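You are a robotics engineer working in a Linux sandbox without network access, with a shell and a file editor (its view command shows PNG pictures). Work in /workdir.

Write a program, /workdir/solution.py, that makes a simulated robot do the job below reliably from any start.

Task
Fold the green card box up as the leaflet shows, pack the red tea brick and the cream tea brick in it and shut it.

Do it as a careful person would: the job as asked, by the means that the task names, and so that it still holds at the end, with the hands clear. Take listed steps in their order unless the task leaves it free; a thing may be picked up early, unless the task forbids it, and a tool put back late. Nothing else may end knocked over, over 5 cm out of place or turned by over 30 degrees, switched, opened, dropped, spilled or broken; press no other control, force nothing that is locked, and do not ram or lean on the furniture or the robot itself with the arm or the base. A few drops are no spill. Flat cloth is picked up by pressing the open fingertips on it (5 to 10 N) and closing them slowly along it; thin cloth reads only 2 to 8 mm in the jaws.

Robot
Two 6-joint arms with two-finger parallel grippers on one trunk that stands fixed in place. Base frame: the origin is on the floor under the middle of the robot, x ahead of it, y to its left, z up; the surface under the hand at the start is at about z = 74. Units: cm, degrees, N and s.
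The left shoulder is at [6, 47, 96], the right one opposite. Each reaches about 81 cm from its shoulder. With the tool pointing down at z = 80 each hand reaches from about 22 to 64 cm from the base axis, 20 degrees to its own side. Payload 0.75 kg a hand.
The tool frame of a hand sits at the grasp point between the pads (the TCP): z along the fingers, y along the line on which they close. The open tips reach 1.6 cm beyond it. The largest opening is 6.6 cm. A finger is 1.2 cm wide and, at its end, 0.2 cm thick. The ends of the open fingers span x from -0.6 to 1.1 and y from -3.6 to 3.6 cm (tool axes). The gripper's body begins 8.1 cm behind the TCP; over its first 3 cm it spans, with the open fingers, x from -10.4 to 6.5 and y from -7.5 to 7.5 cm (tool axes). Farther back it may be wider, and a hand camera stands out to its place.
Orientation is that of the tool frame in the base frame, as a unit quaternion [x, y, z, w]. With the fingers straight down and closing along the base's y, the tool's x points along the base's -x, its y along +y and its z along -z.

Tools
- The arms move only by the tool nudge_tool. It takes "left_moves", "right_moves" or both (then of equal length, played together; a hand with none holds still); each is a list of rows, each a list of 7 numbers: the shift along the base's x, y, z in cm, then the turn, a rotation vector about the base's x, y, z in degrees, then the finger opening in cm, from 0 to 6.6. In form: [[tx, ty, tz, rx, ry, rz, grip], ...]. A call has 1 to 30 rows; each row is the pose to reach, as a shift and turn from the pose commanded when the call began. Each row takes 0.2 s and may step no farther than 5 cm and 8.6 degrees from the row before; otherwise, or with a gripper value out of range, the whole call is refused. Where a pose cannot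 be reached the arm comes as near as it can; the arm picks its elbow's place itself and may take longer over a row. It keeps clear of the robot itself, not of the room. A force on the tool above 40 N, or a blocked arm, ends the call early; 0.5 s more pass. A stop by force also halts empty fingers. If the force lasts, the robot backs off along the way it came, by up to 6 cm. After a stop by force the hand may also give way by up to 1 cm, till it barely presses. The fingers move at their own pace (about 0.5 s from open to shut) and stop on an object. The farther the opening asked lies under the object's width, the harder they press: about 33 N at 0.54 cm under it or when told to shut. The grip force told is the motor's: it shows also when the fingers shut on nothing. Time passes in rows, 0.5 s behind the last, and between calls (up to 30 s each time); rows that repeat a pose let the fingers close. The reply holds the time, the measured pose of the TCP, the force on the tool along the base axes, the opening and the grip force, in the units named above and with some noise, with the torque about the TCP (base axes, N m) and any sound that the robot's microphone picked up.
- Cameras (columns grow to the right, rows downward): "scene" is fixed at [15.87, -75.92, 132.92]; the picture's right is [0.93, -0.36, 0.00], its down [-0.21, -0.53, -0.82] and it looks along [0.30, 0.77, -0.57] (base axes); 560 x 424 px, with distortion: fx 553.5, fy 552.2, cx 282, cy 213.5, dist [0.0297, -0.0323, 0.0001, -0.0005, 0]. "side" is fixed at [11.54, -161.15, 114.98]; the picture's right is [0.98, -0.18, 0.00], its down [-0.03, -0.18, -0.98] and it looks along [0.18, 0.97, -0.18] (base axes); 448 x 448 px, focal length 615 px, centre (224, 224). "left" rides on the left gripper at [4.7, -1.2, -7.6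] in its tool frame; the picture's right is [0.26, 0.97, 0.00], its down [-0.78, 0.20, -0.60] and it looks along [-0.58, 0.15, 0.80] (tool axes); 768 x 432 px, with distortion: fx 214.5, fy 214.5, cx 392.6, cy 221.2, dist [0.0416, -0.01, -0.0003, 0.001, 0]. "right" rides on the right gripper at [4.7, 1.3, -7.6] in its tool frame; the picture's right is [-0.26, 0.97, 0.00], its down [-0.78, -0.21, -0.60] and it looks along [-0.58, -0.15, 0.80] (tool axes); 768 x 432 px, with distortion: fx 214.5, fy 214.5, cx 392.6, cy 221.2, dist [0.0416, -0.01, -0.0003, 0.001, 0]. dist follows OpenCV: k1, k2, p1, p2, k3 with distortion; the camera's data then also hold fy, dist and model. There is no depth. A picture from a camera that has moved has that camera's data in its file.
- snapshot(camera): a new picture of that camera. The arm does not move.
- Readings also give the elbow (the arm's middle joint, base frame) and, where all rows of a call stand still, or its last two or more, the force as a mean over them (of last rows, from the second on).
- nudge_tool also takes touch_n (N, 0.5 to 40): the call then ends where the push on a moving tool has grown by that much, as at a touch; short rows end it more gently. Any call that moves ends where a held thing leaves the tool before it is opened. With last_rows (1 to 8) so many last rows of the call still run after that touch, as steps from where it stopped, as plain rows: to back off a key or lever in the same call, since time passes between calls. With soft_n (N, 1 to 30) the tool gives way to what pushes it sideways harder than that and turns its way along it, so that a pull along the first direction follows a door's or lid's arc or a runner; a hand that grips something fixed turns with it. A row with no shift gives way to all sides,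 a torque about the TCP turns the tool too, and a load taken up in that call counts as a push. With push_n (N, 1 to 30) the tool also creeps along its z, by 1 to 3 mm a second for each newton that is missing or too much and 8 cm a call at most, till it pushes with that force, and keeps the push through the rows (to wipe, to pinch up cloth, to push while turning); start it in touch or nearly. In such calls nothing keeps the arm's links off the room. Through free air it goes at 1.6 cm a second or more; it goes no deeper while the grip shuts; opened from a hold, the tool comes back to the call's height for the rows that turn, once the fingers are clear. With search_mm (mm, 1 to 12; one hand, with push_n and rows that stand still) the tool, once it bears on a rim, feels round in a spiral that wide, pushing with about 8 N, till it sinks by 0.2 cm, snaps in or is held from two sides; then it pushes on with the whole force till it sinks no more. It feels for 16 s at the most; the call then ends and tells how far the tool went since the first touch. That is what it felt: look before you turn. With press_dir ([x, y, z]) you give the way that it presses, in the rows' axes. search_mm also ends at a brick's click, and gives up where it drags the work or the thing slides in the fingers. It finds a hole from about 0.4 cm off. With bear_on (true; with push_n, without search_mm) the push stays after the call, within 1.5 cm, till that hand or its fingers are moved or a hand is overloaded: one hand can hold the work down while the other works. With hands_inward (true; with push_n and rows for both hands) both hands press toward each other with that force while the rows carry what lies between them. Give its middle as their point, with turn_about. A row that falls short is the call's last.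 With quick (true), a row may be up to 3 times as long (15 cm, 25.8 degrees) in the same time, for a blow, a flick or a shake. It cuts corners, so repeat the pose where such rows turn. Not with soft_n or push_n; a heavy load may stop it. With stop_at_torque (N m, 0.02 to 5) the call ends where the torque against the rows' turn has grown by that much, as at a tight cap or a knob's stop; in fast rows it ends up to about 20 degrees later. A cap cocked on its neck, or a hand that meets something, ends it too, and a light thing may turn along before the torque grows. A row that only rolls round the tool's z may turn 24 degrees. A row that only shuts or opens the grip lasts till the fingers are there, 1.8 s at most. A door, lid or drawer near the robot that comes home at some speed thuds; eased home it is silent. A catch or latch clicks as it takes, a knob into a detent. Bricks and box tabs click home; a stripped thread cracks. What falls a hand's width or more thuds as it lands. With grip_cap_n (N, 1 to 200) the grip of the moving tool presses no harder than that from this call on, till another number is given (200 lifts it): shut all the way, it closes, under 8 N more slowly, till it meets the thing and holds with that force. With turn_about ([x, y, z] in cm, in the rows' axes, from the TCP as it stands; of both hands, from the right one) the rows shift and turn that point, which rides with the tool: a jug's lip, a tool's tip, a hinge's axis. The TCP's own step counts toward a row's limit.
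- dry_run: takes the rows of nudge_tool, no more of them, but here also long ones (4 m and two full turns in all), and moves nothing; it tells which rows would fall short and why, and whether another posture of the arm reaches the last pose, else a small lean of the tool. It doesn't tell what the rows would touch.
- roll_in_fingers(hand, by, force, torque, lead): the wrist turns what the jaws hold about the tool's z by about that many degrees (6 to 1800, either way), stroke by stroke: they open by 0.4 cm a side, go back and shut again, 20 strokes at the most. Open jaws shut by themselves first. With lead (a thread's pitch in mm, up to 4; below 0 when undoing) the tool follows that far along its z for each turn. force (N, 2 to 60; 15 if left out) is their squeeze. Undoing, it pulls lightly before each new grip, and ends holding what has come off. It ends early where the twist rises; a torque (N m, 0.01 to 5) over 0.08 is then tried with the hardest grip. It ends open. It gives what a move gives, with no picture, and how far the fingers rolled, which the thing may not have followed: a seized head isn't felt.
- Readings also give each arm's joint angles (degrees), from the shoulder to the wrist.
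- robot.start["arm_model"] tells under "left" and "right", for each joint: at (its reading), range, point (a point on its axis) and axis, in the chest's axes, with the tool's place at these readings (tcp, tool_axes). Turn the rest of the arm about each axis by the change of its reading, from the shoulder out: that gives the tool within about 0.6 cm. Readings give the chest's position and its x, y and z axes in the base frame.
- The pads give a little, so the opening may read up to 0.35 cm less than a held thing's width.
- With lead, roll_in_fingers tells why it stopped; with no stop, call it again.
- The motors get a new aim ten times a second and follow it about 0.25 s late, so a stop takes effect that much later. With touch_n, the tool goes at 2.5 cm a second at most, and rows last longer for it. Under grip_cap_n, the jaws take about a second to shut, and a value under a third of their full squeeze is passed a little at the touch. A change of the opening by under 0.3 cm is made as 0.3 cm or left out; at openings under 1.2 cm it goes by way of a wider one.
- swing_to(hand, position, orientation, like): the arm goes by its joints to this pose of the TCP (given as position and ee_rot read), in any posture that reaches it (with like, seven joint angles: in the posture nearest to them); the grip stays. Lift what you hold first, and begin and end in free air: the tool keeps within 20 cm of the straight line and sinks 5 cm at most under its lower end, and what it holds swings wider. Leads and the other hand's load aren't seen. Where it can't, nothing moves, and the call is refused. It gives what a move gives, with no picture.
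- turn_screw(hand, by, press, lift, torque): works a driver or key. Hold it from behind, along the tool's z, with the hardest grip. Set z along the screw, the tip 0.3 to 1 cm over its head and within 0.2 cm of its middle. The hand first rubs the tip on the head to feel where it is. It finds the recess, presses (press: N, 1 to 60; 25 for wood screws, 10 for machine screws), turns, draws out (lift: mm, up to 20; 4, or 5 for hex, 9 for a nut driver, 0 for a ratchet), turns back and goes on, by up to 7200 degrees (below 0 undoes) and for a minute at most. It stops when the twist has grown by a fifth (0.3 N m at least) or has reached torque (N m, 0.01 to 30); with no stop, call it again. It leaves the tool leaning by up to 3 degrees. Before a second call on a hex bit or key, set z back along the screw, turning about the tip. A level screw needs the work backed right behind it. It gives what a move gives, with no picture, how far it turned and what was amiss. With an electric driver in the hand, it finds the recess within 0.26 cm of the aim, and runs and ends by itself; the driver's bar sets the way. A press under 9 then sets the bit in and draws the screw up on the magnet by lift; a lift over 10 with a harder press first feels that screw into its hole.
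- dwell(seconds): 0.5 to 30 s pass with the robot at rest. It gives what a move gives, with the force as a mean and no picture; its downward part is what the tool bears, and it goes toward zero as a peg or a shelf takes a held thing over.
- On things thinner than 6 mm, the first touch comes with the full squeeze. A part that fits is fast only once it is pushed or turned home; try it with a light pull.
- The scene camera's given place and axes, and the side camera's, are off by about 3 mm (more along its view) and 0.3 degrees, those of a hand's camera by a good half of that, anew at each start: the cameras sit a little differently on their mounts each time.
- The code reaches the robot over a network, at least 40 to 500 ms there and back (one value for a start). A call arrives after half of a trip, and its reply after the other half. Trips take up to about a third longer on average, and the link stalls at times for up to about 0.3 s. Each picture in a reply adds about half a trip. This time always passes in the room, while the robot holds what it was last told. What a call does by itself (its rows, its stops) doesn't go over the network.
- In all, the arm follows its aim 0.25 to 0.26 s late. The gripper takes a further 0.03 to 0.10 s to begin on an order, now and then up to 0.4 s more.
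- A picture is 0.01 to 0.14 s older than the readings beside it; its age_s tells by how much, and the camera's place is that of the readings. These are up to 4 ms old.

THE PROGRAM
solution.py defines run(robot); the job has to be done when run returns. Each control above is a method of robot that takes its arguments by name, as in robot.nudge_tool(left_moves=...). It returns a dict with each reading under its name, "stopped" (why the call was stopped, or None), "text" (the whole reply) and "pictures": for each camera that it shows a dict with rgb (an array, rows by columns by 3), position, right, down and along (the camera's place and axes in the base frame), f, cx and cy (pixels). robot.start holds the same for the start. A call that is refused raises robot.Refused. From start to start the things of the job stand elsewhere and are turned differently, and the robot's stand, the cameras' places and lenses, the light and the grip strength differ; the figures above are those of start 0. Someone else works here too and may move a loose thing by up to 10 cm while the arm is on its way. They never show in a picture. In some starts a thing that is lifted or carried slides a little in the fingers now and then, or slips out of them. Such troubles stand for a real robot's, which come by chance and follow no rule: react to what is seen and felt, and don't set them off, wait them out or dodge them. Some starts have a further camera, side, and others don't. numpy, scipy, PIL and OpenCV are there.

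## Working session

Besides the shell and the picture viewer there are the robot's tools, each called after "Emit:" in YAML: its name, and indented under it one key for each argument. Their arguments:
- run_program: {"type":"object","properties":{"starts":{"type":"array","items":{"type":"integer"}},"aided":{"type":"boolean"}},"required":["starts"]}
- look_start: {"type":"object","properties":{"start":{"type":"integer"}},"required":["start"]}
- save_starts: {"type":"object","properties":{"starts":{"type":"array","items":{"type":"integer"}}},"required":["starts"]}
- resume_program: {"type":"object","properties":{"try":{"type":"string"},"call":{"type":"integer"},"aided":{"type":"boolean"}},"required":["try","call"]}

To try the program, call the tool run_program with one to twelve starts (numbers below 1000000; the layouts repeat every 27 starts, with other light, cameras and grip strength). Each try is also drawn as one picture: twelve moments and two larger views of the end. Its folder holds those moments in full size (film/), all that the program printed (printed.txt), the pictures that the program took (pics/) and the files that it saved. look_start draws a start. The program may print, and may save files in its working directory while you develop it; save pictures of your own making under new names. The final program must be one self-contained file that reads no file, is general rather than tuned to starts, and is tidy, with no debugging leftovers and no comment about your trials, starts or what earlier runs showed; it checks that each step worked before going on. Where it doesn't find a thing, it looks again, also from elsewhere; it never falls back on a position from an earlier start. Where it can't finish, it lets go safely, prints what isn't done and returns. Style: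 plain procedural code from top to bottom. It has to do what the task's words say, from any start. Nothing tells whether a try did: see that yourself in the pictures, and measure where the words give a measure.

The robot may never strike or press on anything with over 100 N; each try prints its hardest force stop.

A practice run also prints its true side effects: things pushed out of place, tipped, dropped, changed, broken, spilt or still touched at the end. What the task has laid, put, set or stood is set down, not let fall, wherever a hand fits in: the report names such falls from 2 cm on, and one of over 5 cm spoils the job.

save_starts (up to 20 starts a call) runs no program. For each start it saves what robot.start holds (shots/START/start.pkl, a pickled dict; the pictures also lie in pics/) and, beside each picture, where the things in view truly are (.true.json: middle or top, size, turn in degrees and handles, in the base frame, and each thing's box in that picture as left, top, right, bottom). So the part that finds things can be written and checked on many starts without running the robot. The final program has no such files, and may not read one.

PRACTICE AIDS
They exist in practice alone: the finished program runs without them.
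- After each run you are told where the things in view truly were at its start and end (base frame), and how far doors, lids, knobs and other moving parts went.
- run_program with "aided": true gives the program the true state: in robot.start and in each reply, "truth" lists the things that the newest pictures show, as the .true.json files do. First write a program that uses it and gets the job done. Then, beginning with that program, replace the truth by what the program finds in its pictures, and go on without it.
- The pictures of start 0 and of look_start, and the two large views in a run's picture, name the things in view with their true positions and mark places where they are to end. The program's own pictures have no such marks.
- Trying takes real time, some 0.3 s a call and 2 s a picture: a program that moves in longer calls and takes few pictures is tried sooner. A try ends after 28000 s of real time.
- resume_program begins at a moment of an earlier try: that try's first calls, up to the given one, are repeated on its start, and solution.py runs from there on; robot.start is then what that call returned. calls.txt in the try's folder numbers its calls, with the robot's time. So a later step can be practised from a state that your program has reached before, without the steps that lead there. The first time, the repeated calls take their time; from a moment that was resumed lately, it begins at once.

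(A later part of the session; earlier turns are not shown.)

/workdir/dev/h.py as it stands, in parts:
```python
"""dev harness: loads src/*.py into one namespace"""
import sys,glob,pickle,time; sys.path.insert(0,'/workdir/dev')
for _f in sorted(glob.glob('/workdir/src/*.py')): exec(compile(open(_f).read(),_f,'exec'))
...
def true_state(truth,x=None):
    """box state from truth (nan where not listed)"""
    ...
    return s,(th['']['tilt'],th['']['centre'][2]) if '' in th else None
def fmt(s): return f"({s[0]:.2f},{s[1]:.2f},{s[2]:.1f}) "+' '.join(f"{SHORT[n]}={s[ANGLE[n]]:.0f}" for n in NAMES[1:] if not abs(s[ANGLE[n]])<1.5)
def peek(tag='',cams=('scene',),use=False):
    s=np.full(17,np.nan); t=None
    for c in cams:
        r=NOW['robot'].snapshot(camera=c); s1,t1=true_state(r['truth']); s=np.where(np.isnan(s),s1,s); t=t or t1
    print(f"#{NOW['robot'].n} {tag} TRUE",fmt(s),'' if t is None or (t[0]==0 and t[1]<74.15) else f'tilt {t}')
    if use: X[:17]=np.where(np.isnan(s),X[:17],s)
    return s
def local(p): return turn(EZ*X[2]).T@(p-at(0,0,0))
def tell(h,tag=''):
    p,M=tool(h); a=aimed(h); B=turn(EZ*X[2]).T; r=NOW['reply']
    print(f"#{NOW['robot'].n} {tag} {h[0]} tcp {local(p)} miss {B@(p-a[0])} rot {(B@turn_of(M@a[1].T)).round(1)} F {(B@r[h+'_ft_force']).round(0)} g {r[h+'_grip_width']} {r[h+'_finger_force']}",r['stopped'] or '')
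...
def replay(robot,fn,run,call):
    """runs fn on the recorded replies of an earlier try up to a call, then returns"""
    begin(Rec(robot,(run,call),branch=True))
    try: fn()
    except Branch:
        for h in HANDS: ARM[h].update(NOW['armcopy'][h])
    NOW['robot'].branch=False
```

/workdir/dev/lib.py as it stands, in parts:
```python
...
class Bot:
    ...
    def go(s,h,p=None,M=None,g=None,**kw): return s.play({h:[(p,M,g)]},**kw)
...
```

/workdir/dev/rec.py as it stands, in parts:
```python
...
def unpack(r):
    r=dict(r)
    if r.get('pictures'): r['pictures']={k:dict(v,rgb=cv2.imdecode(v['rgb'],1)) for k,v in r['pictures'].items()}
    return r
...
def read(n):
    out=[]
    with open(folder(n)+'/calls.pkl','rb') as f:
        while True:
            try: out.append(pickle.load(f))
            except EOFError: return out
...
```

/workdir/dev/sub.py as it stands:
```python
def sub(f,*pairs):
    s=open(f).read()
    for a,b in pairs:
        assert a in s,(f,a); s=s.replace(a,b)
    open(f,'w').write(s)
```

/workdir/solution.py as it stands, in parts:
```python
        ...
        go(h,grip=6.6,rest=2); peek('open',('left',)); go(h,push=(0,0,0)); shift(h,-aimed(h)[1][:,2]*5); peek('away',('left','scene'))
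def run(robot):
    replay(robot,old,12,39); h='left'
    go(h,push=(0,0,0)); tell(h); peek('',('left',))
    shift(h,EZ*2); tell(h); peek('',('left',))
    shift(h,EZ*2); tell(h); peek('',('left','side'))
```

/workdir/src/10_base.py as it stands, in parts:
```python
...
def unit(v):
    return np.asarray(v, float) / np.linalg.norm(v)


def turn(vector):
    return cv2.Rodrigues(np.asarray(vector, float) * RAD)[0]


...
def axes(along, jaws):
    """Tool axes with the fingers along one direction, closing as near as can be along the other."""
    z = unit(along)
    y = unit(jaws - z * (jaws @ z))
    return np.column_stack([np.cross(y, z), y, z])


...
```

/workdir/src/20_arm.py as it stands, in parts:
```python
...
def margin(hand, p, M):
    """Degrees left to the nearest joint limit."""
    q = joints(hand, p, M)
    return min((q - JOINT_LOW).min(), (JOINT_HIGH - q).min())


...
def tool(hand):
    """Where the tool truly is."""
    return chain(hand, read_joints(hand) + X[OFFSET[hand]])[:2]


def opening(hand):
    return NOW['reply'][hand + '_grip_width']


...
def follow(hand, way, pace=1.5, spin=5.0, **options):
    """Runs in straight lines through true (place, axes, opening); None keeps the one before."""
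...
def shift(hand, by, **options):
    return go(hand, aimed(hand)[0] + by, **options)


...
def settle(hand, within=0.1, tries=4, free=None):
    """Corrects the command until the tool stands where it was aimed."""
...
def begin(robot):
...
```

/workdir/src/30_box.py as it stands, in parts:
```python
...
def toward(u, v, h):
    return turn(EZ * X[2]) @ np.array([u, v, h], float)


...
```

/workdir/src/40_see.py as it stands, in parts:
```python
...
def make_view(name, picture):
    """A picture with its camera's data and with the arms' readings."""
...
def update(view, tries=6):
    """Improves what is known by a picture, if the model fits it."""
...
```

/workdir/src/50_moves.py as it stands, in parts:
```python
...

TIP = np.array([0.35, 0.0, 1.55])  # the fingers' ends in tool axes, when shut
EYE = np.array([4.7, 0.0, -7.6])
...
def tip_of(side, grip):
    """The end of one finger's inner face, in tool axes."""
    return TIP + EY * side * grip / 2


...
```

View /workdir/v.png

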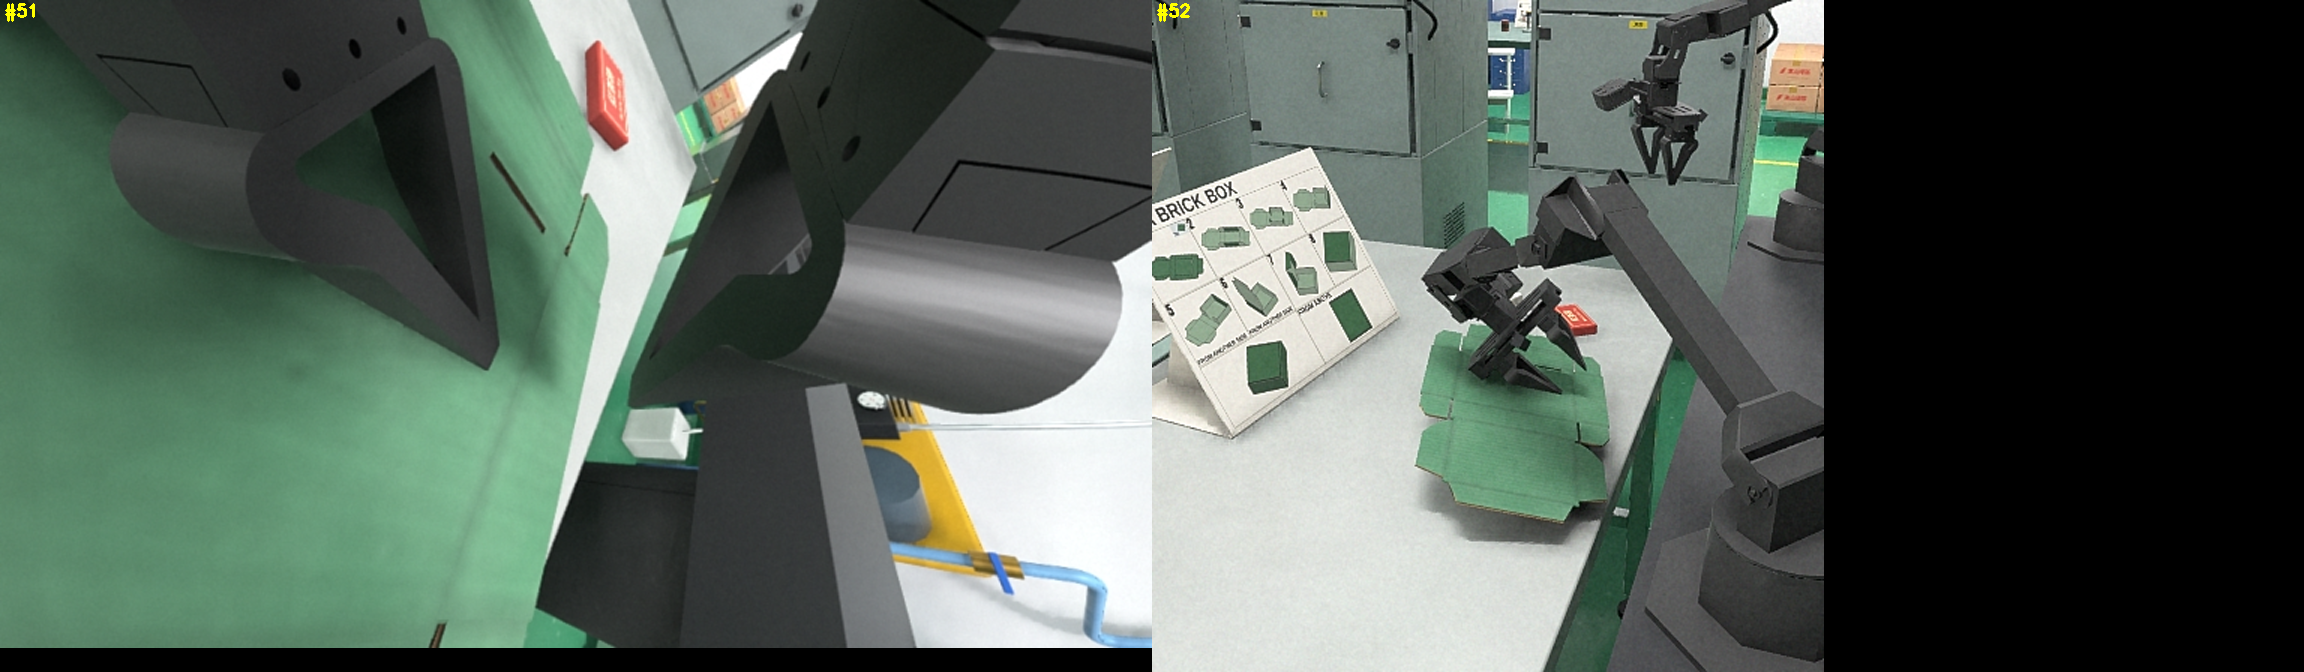

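Emit:
resume_program:
  try: "runs/012_start20"
  call: 39
  aided: true

```text
start 20: the program ran to its end; ended at 81 s after 7 calls; force stops 0; side effects: none; picture: runs/014_start20/film.png
truly, at the start (base frame, cm): green card box middle [40.9, 8.6, 74.1], turned 14.0 degrees; tea brick middle [40.4, -22.4, 74.8], turned -54.0 degrees; green card box inside top [40.9, 8.8, 74.3], turned 14.0 degrees; tea brick middle [54.5, -25.3, 74.8], turned -113.0 degrees; green card box inner wall middle [44.2, -4.7, 74.1], turned to 0.0 degrees (shut 90.0, open 0.0); green card box left side middle [31.5, 6.4, 74.1], turned to 0.0 degrees (shut 90.0, open 0.0); green card box left front ear middle [33.7, -2.5, 74.1], turned to -0.0 degrees (shut 90.0, open 0.0); green card box wall top middle [43.6, -2.4, 74.1], turned to -0.0 degrees (shut 90.0, open 0.0); green card box left back ear middle [29.4, 15.0, 74.1], turned to 0.0 degrees (shut 90.0, open 0.0); green card box front wall middle [43.1, -0.1, 74.1], turned to -0.0 degrees (shut 90.0, open 0.0); green card box back wall middle [38.8, 17.4, 74.1], turned to -0.0 degrees (shut 90.0, open 0.0); green card box left lid wing middle [28.3, 23.8, 74.1], turned to 0.0 degrees (shut 90.0, open 0.0); green card box right front ear middle [52.5, 2.1, 74.1], turned to -0.0 degrees (shut 90.0, open 0.0); green card box lid middle [36.8, 25.6, 74.1], turned to 0.0 degrees (shut 90.0, open 0.0); green card box right side middle [50.4, 10.9, 74.1], turned to 0.0 degrees (shut 90.0, open 0.0); green card box right back ear middle [48.3, 19.6, 74.1], turned to 0.0 degrees (shut 90.0, open 0.0)
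truly, at the end (base frame, cm): green card box middle [40.9, 8.5, 74.2], turned 14.0 degrees; tea brick middle [40.4, -22.4, 74.8], turned -54.0 degrees; green card box inside top [40.9, 8.7, 74.3], turned 14.0 degrees; tea brick middle [54.5, -25.3, 74.8], turned -113.0 degrees; green card box left side middle [31.5, 6.2, 74.2], turned to 0.4 degrees (shut 90.0, open 0.0); green card box left front ear middle [33.7, -2.6, 74.2], turned to 0.0 degrees (shut 90.0, open 0.0); green card box left back ear middle [29.4, 14.9, 74.2], turned to 0.0 degrees (shut 90.0, open 0.0); green card box front wall middle [43.0, -0.2, 74.2], turned to 0.0 degrees (shut 90.0, open 0.0); green card box back wall middle [38.8, 17.3, 74.2], turned to -0.0 degrees (shut 90.0, open 0.0); green card box wall top middle [43.6, -2.5, 74.2], turned to -0.0 degrees (shut 90.0, open 0.0); green card box inner wall middle [44.2, -4.8, 74.2], turned to -0.0 degrees (shut 90.0, open 0.0); green card box right side middle [50.4, 10.9, 74.2], turned to 0.0 degrees (shut 90.0, open 0.0); green card box left lid wing middle [28.2, 23.6, 74.2], turned to 0.0 degrees (shut 90.0, open 0.0); green card box lid middle [36.8, 25.5, 74.2], turned to -0.0 degrees (shut 90.0, open 0.0); green card box right front ear middle [52.5, 2.0, 74.2], turned to 0.0 degrees (shut 90.0, open 0.0); green card box right back ear middle [48.2, 19.5, 74.2], turned to 0.1 degrees (shut 90.0, open 0.0)
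truly, parts that move: green card box inner wall turns from 90 (shut) to 0 (open) degrees: 0 at the start, 0 to 0 on the way, -0 at the end; green card box left side turns from 90 (shut) to 0 (open) degrees: 0 at the start, 0 to 5.7 on the way, 0.4 at the end; green card box left front ear turns from 90 (shut) to 0 (open) degrees: -0 at the start, -0 to -0 on the way, 0 at the end; green card box wall top turns from 90 (shut) to 0 (open) degrees: -0 at the start, -0 to -0 on the way, -0 at the end; green card box left back ear turns from 90 (shut) to 0 (open) degrees: 0 at the start, 0 to 0 on the way, 0 at the end; green card box front wall turns from 90 (shut) to 0 (open) degrees: -0 at the start, -0 to -0 on the way, 0 at the end; green card box back wall turns from 90 (shut) to 0 (open) degrees: -0 at the start, -0 to -0 on the way, -0 at the end; green card box left lid wing turns from 90 (shut) to 0 (open) degrees: 0 at the start, 0 to 0 on the way, 0 at the end
#39  TRUE (40.90,8.60,-76.4) flap=nan w+=nan 
#40  l tcp [ 0.57 -8.04  2.95] miss [0.22 0.37 0.32] rot [ 0.4 -0.4  0.1] F [ 1.  0. -2.] g 4.95 0.1 
#41  TRUE (40.92,8.54,-76.1) flap=nan w+=nan tilt (0, 74.2)
#42  l tcp [ 0.45 -8.17  4.56] miss [ 0.1   0.23 -0.07] rot [ 0.  -0.1  0. ] F [ 1.  0. -3.] g 4.95 0.0 
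#43  TRUE (40.92,8.54,-76.1) flap=nan w+=nan tilt (0, 74.2)
#44  l tcp [ 0.44 -8.17  6.59] miss [ 0.09  0.24 -0.04] rot [0.1 0.1 0.2] F [ 0. -1. -3.] g 4.95 0.1 
#46  TRUE (40.92,8.54,-76.1) flap=nan w+=nan tilt (0, 74.2)
```

```bash
cd /workdir; sed -i 's/^TIP = np.array(\[0.35, 0.0, 1.55\])/TIP = np.array([0.35, 0.0, 1.55])/' src/50_moves.py
python - <<'E'
s=open('/workdir/solution.py').read()
s=s[:s.index('def run(robot)')]
s+='''def trial(h,sg,cap,F,low,ths=(4,8,12,17,22,28,35,42,50)):
    out=toward(0,sg,0); O=at(0,sg*7.65,CARD/2); L=4.15
    fl=max((1,-1),key=lambda f:margin(h,O,axes(-EZ,f*out)))
    def pose(th,a,extra=0,lift=0):
        I=O-a*out+EZ*(CARD/2+0.13+lift); E=O+(L+extra)*(out*np.cos(th*RAD)+EZ*np.sin(th*RAD))+low*(out*np.sin(th*RAD)-EZ*np.cos(th*RAD))+EZ*(lift+0.13)
        g=np.linalg.norm(E-I); y=fl*unit(E-I); z=np.cross(np.cross(EZ,out),unit(E-I)); z*=-np.sign(z[2]); M=axes(z,y)
        return (I+E)/2-M@TIP,M,g
    p,M,g=pose(0,1.5,0.5,0.6); go(h,p,M,g,grip_cap_n=200); settle(h)
    go(h,*pose(0,1.5,0.5)); go(h,push=-EZ*F*0.85); tell(h,'pressed')
    p,M,g=pose(0,1.5); go(h,p,M,0,grip_cap_n=cap); tell(h,'closed')
    for th in ths:
        p,M,g=pose(th,opening(h)-L if th<10 else a); a=opening(h)-L if th<10 else a
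        go(h,p,M,spin=3); tell(h,f'th{th}'); s=peek('',('left',))
        if s[ANGLE['side'+'+-'[sg<0]]]<th-9: break
    go(h,push=(0,0,0),grip=opening(h)+0.5,grip_cap_n=200); shift(h,EZ*1.5); peek('away',('left',),use=True)
    return th==ths[-1]
def run(robot):
    replay(robot,old,12,23); h='left'
    for cap,F,low in ((4,8,0.15),(7,10,0.15),(7,10,0.3)):
        print('trial',cap,F,low)
        if trial(h,-1,cap,F,low): break
'''
open('/workdir/solution.py','w').write(s)
E
```

```text
(no output)
```

Emit:
resume_program:
  try: "runs/012_start20"
  call: 23
  aided: true

```text
start 20: the program ran to its end; ended at 115 s after 53 calls; force stops 0; side effects: none; picture: runs/015_start20/film.png
truly, at the start (base frame, cm): green card box middle [40.9, 8.6, 74.1], turned 14.0 degrees; tea brick middle [40.4, -22.4, 74.8], turned -54.0 degrees; green card box inside top [40.9, 8.8, 74.3], turned 14.0 degrees; tea brick middle [54.5, -25.3, 74.8], turned -113.0 degrees; green card box inner wall middle [44.2, -4.7, 74.1], turned to 0.0 degrees (shut 90.0, open 0.0); green card box left side middle [31.5, 6.4, 74.1], turned to 0.0 degrees (shut 90.0, open 0.0); green card box left front ear middle [33.7, -2.5, 74.1], turned to -0.0 degrees (shut 90.0, open 0.0); green card box wall top middle [43.6, -2.4, 74.1], turned to -0.0 degrees (shut 90.0, open 0.0); green card box left back ear middle [29.4, 15.0, 74.1], turned to 0.0 degrees (shut 90.0, open 0.0); green card box front wall middle [43.1, -0.1, 74.1], turned to -0.0 degrees (shut 90.0, open 0.0); green card box back wall middle [38.8, 17.4, 74.1], turned to -0.0 degrees (shut 90.0, open 0.0); green card box left lid wing middle [28.3, 23.8, 74.1], turned to 0.0 degrees (shut 90.0,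 open 0.0); green card box right front ear middle [52.5, 2.1, 74.1], turned to -0.0 degrees (shut 90.0, open 0.0); green card box lid middle [36.8, 25.6, 74.1], turned to 0.0 degrees (shut 90.0, open 0.0); green card box right side middle [50.4, 10.9, 74.1], turned to 0.0 degrees (shut 90.0, open 0.0); green card box right back ear middle [48.3, 19.6, 74.1], turned to 0.0 degrees (shut 90.0, open 0.0)
truly, at the end (base frame, cm): green card box middle [39.1, 7.7, 74.2], turned 11.0 degrees; tea brick middle [40.4, -22.4, 74.8], turned -54.0 degrees; green card box inside top [39.1, 7.8, 74.3], turned 11.0 degrees; tea brick middle [54.5, -25.3, 74.8], turned -113.0 degrees; green card box left side middle [29.6, 5.8, 74.2], turned to 0.1 degrees (shut 90.0, open 0.0); green card box left front ear middle [31.4, -3.2, 74.2], turned to 0.0 degrees (shut 90.0, open 0.0); green card box left back ear middle [27.9, 14.5, 74.2], turned to 0.1 degrees (shut 90.0, open 0.0); green card box front wall middle [40.9, -1.1, 74.2], turned to 0.0 degrees (shut 90.0, open 0.0); green card box back wall middle [37.4, 16.5, 74.2], turned to 0.0 degrees (shut 90.0, open 0.0); green card box wall top middle [41.3, -3.5, 74.2], turned to 0.0 degrees (shut 90.0, open 0.0); green card box inner wall middle [41.8, -5.8, 74.2], turned to 0.0 degrees (shut 90.0, open 0.0); green card box right side middle [48.7, 9.6, 74.2], turned to 0.0 degrees (shut 90.0, open 0.0); green card box left lid wing middle [27.1, 23.3, 74.2], turned to 0.0 degrees (shut 90.0, open 0.0); green card box lid middle [35.7, 24.8, 74.2], turned to -0.0 degrees (shut 90.0, open 0.0); green card box right front ear middle [50.4, 0.6, 74.2], turned to 0.0 degrees (shut 90.0, open 0.0); green card box right back ear middle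 [46.9, 18.3, 74.2], turned to 0.0 degrees (shut 90.0, open 0.0)
truly, parts that move: green card box inner wall turns from 90 (shut) to 0 (open) degrees: 0 at the start, 0 to 0 on the way, 0 at the end; green card box left side turns from 90 (shut) to 0 (open) degrees: 0 at the start, 0 to 14.5 on the way, 0.1 at the end; green card box left front ear turns from 90 (shut) to 0 (open) degrees: -0 at the start, -0 to -0 on the way, 0 at the end; green card box wall top turns from 90 (shut) to 0 (open) degrees: -0 at the start, -0 to -0 on the way, 0 at the end; green card box left back ear turns from 90 (shut) to 0 (open) degrees: 0 at the start, 0 to 0.1 on the way, 0.1 at the end; green card box front wall turns from 90 (shut) to 0 (open) degrees: -0 at the start, -0 to -0 on the way, 0 at the end; green card box back wall turns from 90 (shut) to 0 (open) degrees: -0 at the start, -0 to -0 on the way, 0 at the end; green card box left lid wing turns from 90 (shut) to 0 (open) degrees: 0 at the start, 0 to 0 on the way, 0 at the end
2.  6.] g 5.62 3.4 
#33  TRUE (40.82,8.60,-76.5) flap=nan w+=nan s-=4 
#34 th8 l tcp [ 0.56 -8.6   2.1 ] miss [0.21 0.3  0.  ] rot [ 0.1 -0.6  0.1] F [-4. -1.  5.] g 4.37 0.6 
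#35  TRUE (40.48,8.50,-76.9) flap=nan w+=nan 
#36 th12 l tcp [ 0.45 -8.42  2.09] miss [ 0.1   0.38 -0.14] rot [ 0.  -0.4  0.1] F [-3. -2.  2.] g 1.79 0.1 
#37  TRUE (39.54,8.22,-77.9) flap=nan w+=nan tilt (0, 74.2)
#40 away TRUE (40.10,8.34,-77.5) flap=nan w+=nan tilt (0, 74.2)
trial 7 10 0.15
#46 pressed l tcp [ 0.38 -9.31  1.84] miss [ 0.03 -0.01  0.04] rot [-0.5 -0.4  0.6] F [-1.  2. 11.] g 6.24 1.9 
#47 closed l tcp [ 0.38 -9.1   1.87] miss [ 0.03 -0.05  0.07] rot [-0.7 -0.2  0.9] F [-4. -2. 10.] g 5.54 6.9 
#48 th4 l tcp [ 0.37 -9.05  1.99] miss [ 0.02 -0.03  0.04] rot [-0.5 -0.5  0.8] F [-3. -0.  7.] g 5.46 5.8 
#49  TRUE (39.96,8.34,-77.7) flap=nan w+=nan s-=4 
#50 th8 l tcp [ 0.37 -8.99  2.14] miss [ 0.02 -0.01  0.05] rot [-0.3 -0.   0.6] F [-6. -2.  8.] g 5.46 5.1 
#51  TRUE (39.96,8.34,-77.7) flap=nan w+=nan s-=8 
#52 th12 l tcp [ 0.37 -8.9   2.27] miss [ 0.02 -0.03  0.04] rot [0.3 0.1 0.2] F [-6. -3. 10.] g 5.42 4.3 
#53  TRUE (39.96,8.34,-77.7) flap=nan w+=nan s-=11 
#54 th17 l tcp [ 0.35 -8.32  2.28] miss [-0.    0.41 -0.11] rot [ 0.4 -0.2  0.1] F [-3. -1.  8.] g 3.86 0.1 
#55  TRUE (39.62,8.22,-77.9) flap=nan w+=nan 
#58 away TRUE (39.72,8.16,-77.7) flap=nan w+=nan tilt (0, 74.2)
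trial 7 10 0.3
#62 pressed l tcp [ 0.17 -9.29  1.84] miss [-0.18  0.04  0.11] rot [-0.6 -0.   1.2] F [-2.  2. 14.] g 6.16 0.1 
#63 closed l tcp [ 0.23 -9.77  1.81] miss [-0.12 -0.68  0.09] rot [-1.1  0.3  0.7] F [-8. -2. 17.] g 5.15 3.6 
#64 th4 l tcp [ 0.23 -9.64  1.91] miss [-0.12 -0.37  0.04] rot [-0.6  0.   0.6] F [-9. -3. 14.] g 4.99 4.4 
#65  TRUE (39.30,7.90,-78.5) flap=nan w+=nan s-=3 
#66 th8 l tcp [ 0.24 -9.55  2.07] miss [-0.11 -0.29  0.05] rot [-0.6  0.2  0.5] F [-7. -3. 13.] g 4.95 6.8 
#67  TRUE (39.30,7.90,-78.5) flap=nan w+=nan s-=7 
#68 th12 l tcp [ 0.26 -9.44  2.19] miss [-0.09 -0.28  0.03] rot [-0.1  0.2  0.3] F [-6. -4. 12.] g 4.95 6.4 
#69  TRUE (39.34,7.88,-78.6) flap=nan w+=nan s-=10 
#70 th17 l tcp [ 0.27 -9.28  2.37] miss [-0.08 -0.27  0.05] rot [ 0.3  0.6 -0.2] F [-8. -5. 14.] g 4.91 6.2 
#71  TRUE (39.38,7.86,-78.5) flap=nan w+=nan s-=14 
#72 th22 l tcp [ 0.28 -8.37  2.27] miss [-0.07  0.48 -0.21] rot [ 1.1  0.1 -0.6] F [-0.  1.  6.] g 2.69 0.1 
#73  TRUE (39.00,7.76,-79.1) flap=nan w+=nan tilt (0, 74.2)
#76 away TRUE (39.12,7.70,-78.7) flap=nan w+=nan tilt (0, 74.2)
```

```bash
cd /workdir; sed -i 's/((4,8,0.15),(7,10,0.15),(7,10,0.3))/((10,12,0.2),(13,13,0.2))/; s/ths=(4,8,12,17,22,28,35,42,50)/ths=(6,12,17,22,28,35,42)/' solution.py; sed -i "s/^def tell(h,tag=''):/def tell(h,tag=''):/" dev/h.py; python - <<'E'
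import sys; sys.path.insert(0,'/workdir/dev')
from sub import sub
sub('/workdir/dev/h.py',("if not abs(s[ANGLE[n]])<1.5)","if abs(s[ANGLE[n]])>=1.5)"),("t[1]<74.15","t[1]<74.25"))
E
```

```text
(no output)
```

Emit:
resume_program:
  try: "runs/012_start20"
  call: 23
  aided: true

```text
start 20: the program ran to its end; ended at 92 s after 29 calls; force stops 0; side effects: none; picture: runs/016_start20/film.png
truly, at the start (base frame, cm): green card box middle [40.9, 8.6, 74.1], turned 14.0 degrees; tea brick middle [40.4, -22.4, 74.8], turned -54.0 degrees; green card box inside top [40.9, 8.8, 74.3], turned 14.0 degrees; tea brick middle [54.5, -25.3, 74.8], turned -113.0 degrees; green card box inner wall middle [44.2, -4.7, 74.1], turned to 0.0 degrees (shut 90.0, open 0.0); green card box left side middle [31.5, 6.4, 74.1], turned to 0.0 degrees (shut 90.0, open 0.0); green card box left front ear middle [33.7, -2.5, 74.1], turned to -0.0 degrees (shut 90.0, open 0.0); green card box wall top middle [43.6, -2.4, 74.1], turned to -0.0 degrees (shut 90.0, open 0.0); green card box left back ear middle [29.4, 15.0, 74.1], turned to 0.0 degrees (shut 90.0, open 0.0); green card box front wall middle [43.1, -0.1, 74.1], turned to -0.0 degrees (shut 90.0, open 0.0); green card box back wall middle [38.8, 17.4, 74.1], turned to -0.0 degrees (shut 90.0, open 0.0); green card box left lid wing middle [28.3, 23.8, 74.1], turned to 0.0 degrees (shut 90.0, open 0.0); green card box right front ear middle [52.5, 2.1, 74.1], turned to -0.0 degrees (shut 90.0, open 0.0); green card box lid middle [36.8, 25.6, 74.1], turned to 0.0 degrees (shut 90.0, open 0.0); green card box right side middle [50.4, 10.9, 74.1], turned to 0.0 degrees (shut 90.0, open 0.0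); green card box right back ear middle [48.3, 19.6, 74.1], turned to 0.0 degrees (shut 90.0, open 0.0)
truly, at the end (base frame, cm): green card box middle [39.6, 8.1, 74.2], turned 12.0 degrees; tea brick middle [40.4, -22.4, 74.8], turned -54.0 degrees; green card box inside top [39.6, 8.2, 74.3], turned 12.0 degrees; tea brick middle [54.5, -25.3, 74.8], turned -113.0 degrees; green card box left side middle [30.1, 6.0, 74.2], turned to 0.0 degrees (shut 90.0, open 0.0); green card box left front ear middle [32.1, -2.9, 74.2], turned to 0.0 degrees (shut 90.0, open 0.0); green card box left back ear middle [28.2, 14.7, 74.2], turned to 0.1 degrees (shut 90.0, open 0.0); green card box front wall middle [41.5, -0.7, 74.2], turned to 0.0 degrees (shut 90.0, open 0.0); green card box back wall middle [37.7, 16.8, 74.2], turned to 0.0 degrees (shut 90.0, open 0.0); green card box wall top middle [42.0, -3.1, 74.2], turned to 0.0 degrees (shut 90.0, open 0.0); green card box inner wall middle [42.5, -5.4, 74.2], turned to 0.0 degrees (shut 90.0, open 0.0); green card box right side middle [49.1, 10.1, 74.2], turned to 0.0 degrees (shut 90.0, open 0.0); green card box left lid wing middle [27.3, 23.5, 74.2], turned to 0.0 degrees (shut 90.0, open 0.0); green card box lid middle [35.9, 25.1, 74.2], turned to -0.0 degrees (shut 90.0, open 0.0); green card box right front ear middle [51.0, 1.2, 74.2], turned to 0.0 degrees (shut 90.0, open 0.0); green card box right back ear middle [47.2, 18.8, 74.2], turned to 0.0 degrees (shut 90.0, open 0.0)
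truly, parts that move: green card box inner wall turns from 90 (shut) to 0 (open) degrees: 0 at the start, 0 to 0 on the way, 0 at the end; green card box left side turns from 90 (shut) to 0 (open) degrees: 0 at the start, 0 to 10.7 on the way, 0 at the end; green card box left front ear turns from 90 (shut) to 0 (open) degrees: -0 at the start, -0 to -0 on the way, 0 at the end; green card box wall top turns from 90 (shut) to 0 (open) degrees: -0 at the start, -0 to -0 on the way, 0 at the end; green card box left back ear turns from 90 (shut) to 0 (open) degrees: 0 at the start, 0 to 0.1 on the way, 0.1 at the end; green card box front wall turns from 90 (shut) to 0 (open) degrees: -0 at the start, -0 to -0 on the way, 0 at the end; green card box back wall turns from 90 (shut) to 0 (open) degrees: -0 at the start, -0 to -0 on the way, 0 at the end; green card box left lid wing turns from 90 (shut) to 0 (open) degrees: 0 at the start, 0 to 0 on the way, 0 at the end
#23 seen l tcp [ 0.37 -9.14  2.78] miss [0.01 0.12 0.1 ] rot [-0.1  0.1  0.2] F [-4. -2.  1.] g 6.59 0.0 
trial 10 12 0.2
#28 pressed l tcp [ 0.35 -9.4   1.81] miss [-0.   -0.09  0.02] rot [-0.4  0.   0.5] F [-2.  0. 19.] g 6.2 0.2 
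#29 closed l tcp [ 0.4  -9.03  1.84] miss [0.05 0.04 0.06] rot [-0.7 -0.3  1.2] F [-4. -0. 14.] g 5.46 8.6 
#30 th6 l tcp [ 0.39 -8.94  2.06] miss [0.04 0.11 0.06] rot [-0.3 -0.1  1.1] F [-5. -1. 13.] g 5.46 7.9 
#31  TRUE (40.94,8.62,-76.3) s-=6 
#32 th12 l tcp [ 0.34 -8.78  2.25] miss [-0.01  0.11  0.05] rot [-0.1 -0.1  0.2] F [-5. -2. 13.] g 5.38 9.1 
#33  TRUE (40.94,8.60,-76.3) s-=11 
#34 th17 l tcp [ 0.33 -8.01  2.2 ] miss [-0.02  0.75 -0.17] rot [ 0.8 -0.1 -0.2] F [0. 3. 7.] g 3.04 0.4 
#35  TRUE (40.34,8.46,-76.9)  
#38 away TRUE (40.20,8.40,-77.3)  
trial 13 13 0.2
#42 pressed l tcp [ 0.36 -9.32  1.83] miss [ 0.01 -0.01  0.05] rot [-0.5  0.1  0.9] F [ 0.  2. 19.] g 6.2 1.1 
#43 closed l tcp [ 0.37 -9.    1.86] miss [0.02 0.06 0.08] rot [-0.7  0.1  1.2] F [-5.  0. 18.] g 5.5 12.8 
#44 th6 l tcp [ 0.37 -8.92  2.04] miss [0.02 0.1  0.04] rot [-0.3  0.1  1.2] F [-6. -2. 16.] g 5.5 12.1 
#45  TRUE (40.16,8.38,-77.1) s-=6 
#46 th12 l tcp [ 0.37 -8.78  2.22] miss [0.02 0.09 0.01] rot [0.2 0.3 0.7] F [-6. -3. 16.] g 5.42 10.3 
#47  TRUE (40.16,8.38,-77.1) s-=11 
#48 th17 l tcp [ 0.32 -7.91  2.21] miss [-0.03  0.83 -0.16] rot [1.1 0.1 0.1] F [-2.  2. 10.] g 3.04 0.5 
#49  TRUE (39.70,8.24,-77.5)  
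#52 away TRUE (39.60,8.06,-77.5)
```

```bash
cd /workdir; python - <<'E'
s=open('/workdir/solution.py').read()
s=s[:s.index('    for th in ths:')]
s+='''    a=opening(h)-L
    for th in ths:
        if th==0: NOW['robot'].dwell(seconds=4)
        else: follow(h,[(*pose(t,a)[:2],None) for t in np.arange(th%10 or 10,th+1,10)],spin=8.4); tell(h,f'th{th}')
        s=peek('',('left',))
    go(h,push=(0,0,0),grip=opening(h)+0.5,grip_cap_n=200); shift(h,EZ*1.5); s=peek('away',('left',),use=True)
    return s[ANGLE['side-']]>3
def run(robot):
    replay(robot,old,12,23); h='left'
    for cap,F,low,ths in ((9,11,0.3,(10,0,0)),(9,11,0.3,(40,)),(13,12,0.3,(40,)),(6,10,0.3,(40,))):
        print('trial',cap,F,low)
        if trial(h,-1,cap,F,low,ths): break
'''
open('/workdir/solution.py','w').write(s)
E
```

```text
(no output)
```

Emit:
resume_program:
  try: "runs/012_start20"
  call: 23
  aided: true

```text
start 20: the program ran to its end; ended at 116 s after 44 calls; force stops 0; side effects: none; picture: runs/017_start20/film.png
truly, at the start (base frame, cm): green card box middle [40.9, 8.6, 74.1], turned 14.0 degrees; tea brick middle [40.4, -22.4, 74.8], turned -54.0 degrees; green card box inside top [40.9, 8.8, 74.3], turned 14.0 degrees; tea brick middle [54.5, -25.3, 74.8], turned -113.0 degrees; green card box inner wall middle [44.2, -4.7, 74.1], turned to 0.0 degrees (shut 90.0, open 0.0); green card box left side middle [31.5, 6.4, 74.1], turned to 0.0 degrees (shut 90.0, open 0.0); green card box left front ear middle [33.7, -2.5, 74.1], turned to -0.0 degrees (shut 90.0, open 0.0); green card box wall top middle [43.6, -2.4, 74.1], turned to -0.0 degrees (shut 90.0, open 0.0); green card box left back ear middle [29.4, 15.0, 74.1], turned to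 0.0 degrees (shut 90.0, open 0.0); green card box front wall middle [43.1, -0.1, 74.1], turned to -0.0 degrees (shut 90.0, open 0.0); green card box back wall middle [38.8, 17.4, 74.1], turned to -0.0 degrees (shut 90.0, open 0.0); green card box left lid wing middle [28.3, 23.8, 74.1], turned to 0.0 degrees (shut 90.0, open 0.0); green card box right front ear middle [52.5, 2.1, 74.1], turned to -0.0 degrees (shut 90.0, open 0.0); green card box lid middle [36.8, 25.6, 74.1], turned to 0.0 degrees (shut 90.0, open 0.0); green card box right side middle [50.4, 10.9, 74.1], turned to 0.0 degrees (shut 90.0, open 0.0); green card box right back ear middle [48.3, 19.6, 74.1], turned to 0.0 degrees (shut 90.0, open 0.0)
truly, at the end (base frame, cm): green card box middle [40.1, 8.2, 74.2], turned 12.0 degrees; tea brick middle [40.4, -22.4, 74.8], turned -54.0 degrees; green card box inside top [40.1, 8.4, 74.3], turned 12.0 degrees; tea brick middle [54.5, -25.3, 74.8], turned -113.0 degrees; green card box left side middle [30.6, 6.2, 74.2], turned to 0.6 degrees (shut 90.0, open 0.0); green card box left front ear middle [32.6, -2.7, 74.2], turned to 0.0 degrees (shut 90.0, open 0.0); green card box left back ear middle [28.8, 14.9, 74.2], turned to 0.1 degrees (shut 90.0, open 0.0); green card box front wall middle [42.0, -0.6, 74.2], turned to 0.1 degrees (shut 90.0, open 0.0); green card box back wall middle [38.3, 17.0, 74.1], turned to -0.0 degrees (shut 90.0, open 0.0); green card box wall top middle [42.5, -2.9, 74.2], turned to -0.0 degrees (shut 90.0, open 0.0); green card box inner wall middle [43.0, -5.2, 74.2], turned to -0.0 degrees (shut 90.0, open 0.0); green card box right side middle [49.6, 10.2, 74.2], turned to 0.0 degrees (shut 90.0, open 0.0);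 green card box left lid wing middle [27.9, 23.7, 74.2], turned to 0.0 degrees (shut 90.0, open 0.0); green card box right front ear middle [51.5, 1.3, 74.2], turned to 0.0 degrees (shut 90.0, open 0.0); green card box lid middle [36.5, 25.3, 74.2], turned to 0.0 degrees (shut 90.0, open 0.0); green card box right back ear middle [47.8, 19.0, 74.2], turned to 0.0 degrees (shut 90.0, open 0.0)
truly, parts that move: green card box inner wall turns from 90 (shut) to 0 (open) degrees: 0 at the start, 0 to 0 on the way, -0 at the end; green card box left side turns from 90 (shut) to 0 (open) degrees: 0 at the start, 0 to 8.3 on the way, 0.6 at the end; green card box left front ear turns from 90 (shut) to 0 (open) degrees: -0 at the start, -0 to -0 on the way, 0 at the end; green card box wall top turns from 90 (shut) to 0 (open) degrees: -0 at the start, -0 to -0 on the way, -0 at the end; green card box left back ear turns from 90 (shut) to 0 (open) degrees: 0 at the start, 0 to 0.1 on the way, 0.1 at the end; green card box front wall turns from 90 (shut) to 0 (open) degrees: -0 at the start, -0 to 0.1 on the way, 0.1 at the end; green card box back wall turns from 90 (shut) to 0 (open) degrees: -0 at the start, -0 to -0 on the way, -0 at the end; green card box left lid wing turns from 90 (shut) to 0 (open) degrees: 0 at the start, 0 to 0 on the way, 0 at the end
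#23 seen l tcp [ 0.37 -9.14  2.78] miss [0.01 0.12 0.1 ] rot [-0.1  0.1  0.2] F [-4. -2.  1.] g 6.59 0.0 
trial 9 11 0.3
#29 pressed l tcp [ 0.48 -9.14  1.83] miss [0.13 0.2  0.1 ] rot [-1.  -1.   1.8] F [ 1.  2. 13.] g 6.16 0.0 
#30 closed l tcp [ 0.53 -9.34  1.83] miss [ 0.18 -0.24  0.1 ] rot [-1.2 -0.4  1.2] F [-7. -3. 15.] g 5.3 7.7 
#31 th10 l tcp [ 0.5  -9.14  2.15] miss [ 0.15 -0.08  0.05] rot [ 0.  -0.4  0.6] F [-6. -2. 11.] g 5.26 6.1 
#32  TRUE (40.76,8.56,-76.5) s-=8 
#34  TRUE (40.78,8.54,-76.7) s-=8 
#36  TRUE (40.78,8.54,-76.7) s-=8 
#39 away TRUE (40.92,8.58,-76.5)  
trial 9 11 0.3
#43 pressed l tcp [ 0.27 -9.31  1.82] miss [-0.08  0.03  0.09] rot [-1.   0.1  1. ] F [ 2.  3. 17.] g 6.01 0.0 
#44 closed l tcp [ 0.27 -9.24  1.8 ] miss [-0.08 -0.14  0.07] rot [-1.2  0.1  1. ] F [-6. -1. 16.] g 5.42 6.1 
#45 th40 l tcp [ 0.2  -7.54  2.66] miss [-0.15  0.47 -0.28] rot [ 2.2  0.2 -1.8] F [-0. -4.  9.] g 3.67 0.0 
#46  TRUE (40.62,8.52,-76.7)  
#49 away TRUE (40.68,8.48,-76.7)  
trial 13 12 0.3
#52 pressed l tcp [ 0.29 -9.42  1.83] miss [-0.06 -0.08  0.1 ] rot [-1.2 -0.   1. ] F [-1.  0. 14.] g 6.08 0.0 
#53 closed l tcp [ 0.33 -9.24  1.83] miss [-0.02 -0.14  0.1 ] rot [-1.2 -0.1  1.1] F [-4. -1. 16.] g 5.3 11.2 
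#54 th40 l tcp [ 0.25 -7.58  2.59] miss [-0.1   0.48 -0.34] rot [ 2.2  0.2 -2.3] F [-1. -2. 10.] g 3.31 0.0 
#55  TRUE (40.26,8.48,-77.1)  
#58 away TRUE (40.40,8.48,-77.3)  
trial 6 10 0.3
#61 pressed l tcp [ 0.2  -9.26  1.83] miss [-0.15  0.07  0.1 ] rot [-1.  -0.   1.1] F [-1.  3. 15.] g 6.08 0.0 
#62 closed l tcp [ 0.21 -9.34  1.8 ] miss [-0.14 -0.24  0.08] rot [-1.3  0.3  1.1] F [-6. -2. 16.] g 5.5 5.2 
#63 th40 l tcp [ 0.2  -7.69  2.69] miss [-0.15  0.29 -0.25] rot [ 2.   0.3 -1.8] F [-2. -3.  9.] g 3.78 0.1 
#64  TRUE (40.00,8.28,-78.1)  
#67 away TRUE (40.14,8.22,-77.9)
```

```bash
cd /workdir/dev; cat > t3.py <<'E'
from h import *
class Fake: pass
for run,lo in ((16,24),(15,44)):
  C=read(run); rb=Fake(); rb.start=unpack(C[0][2]); begin(rb); NOW['robot']=rb
  s=true_state(rb.start['truth'])[0]; X[:17]=np.nan_to_num(s); COV[:17,:17]=np.diag(np.r_[.03,.03,.1,[.05]*14]**2)
  for n,(name,kw,r) in enumerate(C[1:],1):
    if name!='snapshot': NOW['reply']=r; last=r
    elif n<=23: update(make_view(kw['camera'],unpack(r)['pictures'][kw['camera']]))
    else: X[:17]=np.nan_to_num(true_state(r['truth'])[0])
    if n<lo or name=='snapshot': continue
    h='left'; g=opening(h); p,M=tool(h); B=turn(EZ*X[2]).T; a=[local(p+M@tip_of(k,g)) for k in (1,-1)]
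    F=B@r.get('left_mean force',r['left_ft_force']); T=B@r['left_wrist_torque']
    print(n,'in',a[0],'out',a[1],'F',F.round(1),'T',T,'T about inner',(T+np.cross(local(p)-a[0],F)/100)[0].round(2),g,r['left_finger_force'])
E
python t3.py
```

```text
24 in [-0.13 -5.97  0.97] out [ -0.1  -12.16   0.65] F [0.8 1.1 0.6] T [-0.05  0.06 -0.04] T about inner -0.08 6.2 0.0
25 in [ 0.15 -6.07  1.07] out [  0.13 -12.26   0.72] F [-5.3 -1.7  0.9] T [ 0.02 -0.06 -0.06] T about inner 0.01 6.2 0.0
26 in [ 0.07 -6.18  0.95] out [  0.07 -12.37   0.61] F [ 6.   1.2 -3.2] T [ 0.    0.06 -0.03] T about inner 0.09 6.2 0.1
27 in [-0.02 -6.22  0.42] out [ -0.01 -12.41   0.1 ] F [-2.3 -0.5  8.2] T [-0.28  0.07 -0.05] T about inner -0.54 6.2 0.1
28 in [-0.03 -6.23  0.4 ] out [  0.02 -12.42   0.11] F [-1.7  0.4 18.6] T [ 0.66  0.13 -0.08] T about inner 0.06 6.2 0.2
29 in [-0.   -6.24  0.41] out [  0.11 -11.69   0.16] F [-3.9 -0.5 14.2] T [0.41 0.25 0.06] T about inner 0.02 5.46 8.6
30 in [-0.   -6.25  0.44] out [  0.1  -11.71   0.57] F [-5.2 -1.4 13.3] T [0.51 0.11 0.2 ] T about inner 0.18 5.46 7.9
32 in [-0.04 -6.24  0.44] out [ -0.03 -11.59   0.98] F [-4.8 -2.3 13.2] T [0.51 0.1  0.17] T about inner 0.22 5.38 9.1
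34 in [-0.06 -6.71  0.44] out [-0.07 -9.72  0.9 ] F [0.1 2.5 7. ] T [ 0.14  0.02 -0.08] T about inner 0.0 3.04 0.4
36 in [ 0.19 -6.48  0.67] out [ 0.21 -9.94  1.24] F [ 1.7  1.4 -2.9] T [ 0.02  0.07 -0.05] T about inner 0.03 3.51 0.0
37 in [ 0.26 -6.49  2.15] out [ 0.27 -9.96  2.72] F [ 2.4  0.4 -3.3] T [ 0.02 -0.09  0.  ] T about inner 0.06 3.51 0.1
39 in [ 0.05 -6.27  1.07] out [  0.03 -12.46   0.75] F [ 5.4  1.6 -2.4] T [-0.05  0.05  0.01] T about inner 0.0 6.2 0.1
40 in [ 0.02 -6.18  0.94] out [  0.03 -12.37   0.59] F [-4.2 -0.8  1.7] T [-0.03 -0.05 -0.06] T about inner -0.08 6.2 0.1
41 in [ 0.01 -6.15  0.46] out [  0.01 -12.34   0.12] F [-6.5 -1.6  5.2] T [-0.2  -0.01 -0.1 ] T about inner -0.34 6.2 0.5
42 in [-0.04 -6.16  0.43] out [  0.05 -12.35   0.14] F [ 0.1  2.  18.7] T [ 0.64  0.31 -0.06] T about inner 0.02 6.2 1.1
43 in [-0.04 -6.19  0.44] out [  0.07 -11.69   0.19] F [-4.5  0.4 18.1] T [ 0.42  0.29 -0.04] T about inner -0.09 5.5 12.8
44 in [-0.04 -6.22  0.42] out [  0.07 -11.72   0.55] F [-5.9 -2.  16. ] T [0.57 0.11 0.22] T about inner 0.17 5.5 12.1
46 in [-0.05 -6.19  0.42] out [ -0.   -11.59   0.93] F [-6.4 -2.9 15.5] T [0.65 0.1  0.25] T about inner 0.31 5.42 10.3
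48 in [-0.06 -6.59  0.46] out [-0.07 -9.6   0.9 ] F [-2.4  2.3 10.3] T [ 0.17  0.08 -0.05] T about inner 0.0 3.04 0.5
50 in [ 0.09 -6.56  0.67] out [  0.11 -10.06   1.24] F [ 0.5 -0.2 -2.3] T [ 0.09 -0.02 -0.01] T about inner 0.13 3.55 0.0
51 in [ 0.11 -6.37  2.28] out [ 0.15 -9.87  2.82] F [ 1.9  0.8 -3.3] T [-0.03 -0.02 -0.04] T about inner 0.01 3.55 0.1
44 in [ 0.02 -6.16  1.01] out [  0.05 -12.35   0.74] F [ 5.9  1.9 -2.7] T [ 0.03 -0.02 -0.13] T about inner 0.09 6.2 0.2
45 in [ 0.02 -6.14  0.41] out [  0.07 -12.33   0.14] F [1.1 0.5 3.5] T [0.04 0.   0.  ] T about inner -0.08 6.2 0.3
46 in [ 0.   -6.13  0.41] out [  0.07 -12.37   0.17] F [-0.7  2.  11. ] T [ 0.47  0.01 -0.15] T about inner 0.1 6.24 1.9
47 in [-0.01 -6.28  0.43] out [  0.08 -11.81   0.22] F [-4.1 -1.9 10. ] T [ 0.26  0.   -0.18] T about inner 0.0 5.54 6.9
48 in [-0.   -6.34  0.42] out [  0.07 -11.8    0.47] F [-3.4 -0.2  7.1] T [0.34 0.02 0.13] T about inner 0.15 5.46 5.8
50 in [ 0.04 -6.22  0.43] out [  0.11 -11.67   0.76] F [-5.5 -1.9  8.5] T [0.41 0.11 0.09] T about inner 0.22 5.46 5.1
52 in [ 0.06 -6.23  0.45] out [  0.09 -11.62   1.01] F [-5.9 -2.9 10.4] T [0.43 0.12 0.16] T about inner 0.22 5.42 4.3
54 in [ 0.04 -6.54  0.43] out [  0.06 -10.34   1.07] F [-3.1 -1.   8.1] T [ 0.14 -0.   -0.03] T about inner 0.03 3.86 0.1
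56 in [ 0.39 -6.11  0.91] out [  0.41 -10.46   1.65] F [ 4.   1.8 -2.5] T [-0.03  0.04 -0.02] T about inner -0.02 4.41 0.0
57 in [ 0.18 -6.2   2.21] out [  0.2  -10.54   2.97] F [ 0.7  0.  -3.2] T [-0.05 -0.03 -0.06] T about inner 0.01 4.41 0.1
59 in [ 0.05 -6.22  1.11] out [  0.07 -12.4    0.7 ] F [ 5.5  2.2 -1.7] T [-0.03  0.04 -0.03] T about inner -0.01 6.2 0.2
60 in [-0.06 -6.08  1.06] out [ -0.05 -12.26   0.6 ] F [0.9 0.4 0.5] T [-0.02 -0.03 -0.05] T about inner -0.04 6.2 0.0
61 in [-0.13 -6.1   0.57] out [ -0.12 -12.28   0.14] F [-2.6 -0.1  8.6] T [-0.25  0.06 -0.09] T about inner -0.53 6.2 0.0
62 in [-0.25 -6.13  0.47] out [ -0.12 -12.28   0.11] F [-2.   2.5 13.9] T [-0.4   0.13 -0.2 ] T about inner -0.87 6.16 0.1
63 in [-0.16 -7.12  0.42] out [ -0.1  -12.26   0.12] F [-8.4 -2.4 16.8] T [ 0.08  0.04 -0.03] T about inner -0.33 5.15 3.6
64 in [-0.15 -7.13  0.41] out [ -0.1  -12.11   0.32] F [-8.6 -3.4 14.4] T [0.43 0.17 0.16] T about inner 0.12 4.99 4.4
66 in [-0.2  -6.68  0.42] out [ -0.09 -11.62   0.62] F [-6.5 -3.5 13.2] T [0.37 0.11 0.12] T about inner 0.11 4.95 6.8
68 in [-0.18 -6.65  0.43] out [ -0.08 -11.58   0.86] F [-6.  -4.1 12.5] T [0.43 0.07 0.37] T about inner 0.21 4.95 6.4
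70 in [-0.18 -6.66  0.47] out [ -0.11 -11.51   1.23] F [-7.9 -4.6 13.6] T [0.5  0.1  0.26] T about inner 0.29 4.91 6.2
72 in [-0.19 -6.99  0.47] out [-0.18 -9.62  1.04] F [-0.4  1.3  6.4] T [ 0.09  0.   -0.01] T about inner 0.01 2.69 0.1
74 in [ 0.1  -6.69  0.75] out [ 0.16 -9.85  1.47] F [ 1.5  0.1 -2.8] T [ 0.04 -0.08 -0.06] T about inner 0.07 3.24 0.1
75 in [ 0.09 -6.79  2.13] out [ 0.16 -9.94  2.87] F [ 2.   0.6 -2.9] T [ 0.01 -0.07 -0.01] T about inner 0.03 3.24 0.0
```

```bash
cd /workdir; sed -i 's/^TIP = np.array(\[0.35, 0.0, 1.55\])/TIP = np.array([0.35, 0.0, 1.55])/' src/50_moves.py; python - <<'E'
s=open('/workdir/solution.py').read()
s=s[:s.index('def trial')]
s+='''def trial(h,sg,cap,F,a0,lean,low=0.25,u=0,pics=False):
    out=toward(0,sg,0); O=at(u,sg*7.65,CARD/2); L=4.15; ax=np.cross(out,EZ)
    fl=max((1,-1),key=lambda f:margin(h,O,axes(-EZ,f*out)))
    def pose(th,a,extra=0,lift=0):
        I=O-a*out+EZ*(CARD/2+lift); E=O+(L+extra)*(out*np.cos(th*RAD)+EZ*np.sin(th*RAD))+low*(out*np.sin(th*RAD)-EZ*np.cos(th*RAD))+EZ*lift
        g=np.linalg.norm(E-I); y=fl*unit(E-I); z=np.cross(ax,unit(E-I)); z*=-np.sign(z[2]); M=axes(z,y)@turn(EY*lean)
        tip=np.array([0.35+0.55*np.sign(-M[2,0])*(lean!=0),0,1.68]); ARM[h]['spot']=tip-EY*fl*g/2
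        return (I+E)/2-M@tip,M,g
    p,M,g=pose(0,a0,0.4,1.0); go(h,p,M,g,grip_cap_n=200); go(h,*pose(0,a0,0.4,0.4)); settle(h)
    go(h,*pose(0,a0,0.4)); go(h,push=-EZ*F*0.7)
    p,M,g=pose(0,a0); go(h,p,M,0,grip_cap_n=cap); go(h,push=-EZ*F*0.85); g0=opening(h); log=[(g0,NOW['reply']['left_finger_force'])]
    for th in (6,10,12,14,16,18,21,25):
        p,M,g=pose(th,g0-L+0.15); go(h,p,M,spin=3)
        if opening(h)<log[-1][0]-0.35: break
        log.append((opening(h),NOW['reply']['left_finger_force']))
        if pics: peek('',('left',))
    print('trial',cap,F,a0,lean,low,'slipped at',th,log)
    go(h,push=(0,0,0),grip=min(opening(h)+0.5,6.6),grip_cap_n=200); shift(h,EZ*1.5); s=peek('away',('left',),use=True)
    return s[ANGLE['side-']]>3
def run(robot):
    replay(robot,old,12,23); h='left'
    trial(h,-1,10,13,1.5,0,pics=True)
    for a in ((10,13,0.6,0),(10,13,1.5,25),(10,13,1.5,-25),(18,18,1.5,0),(10,13,2.0,0,0.4)):
        if trial(h,-1,*a): break
'''
open('/workdir/solution.py','w').write(s)
E
```

```text
(no output)
```

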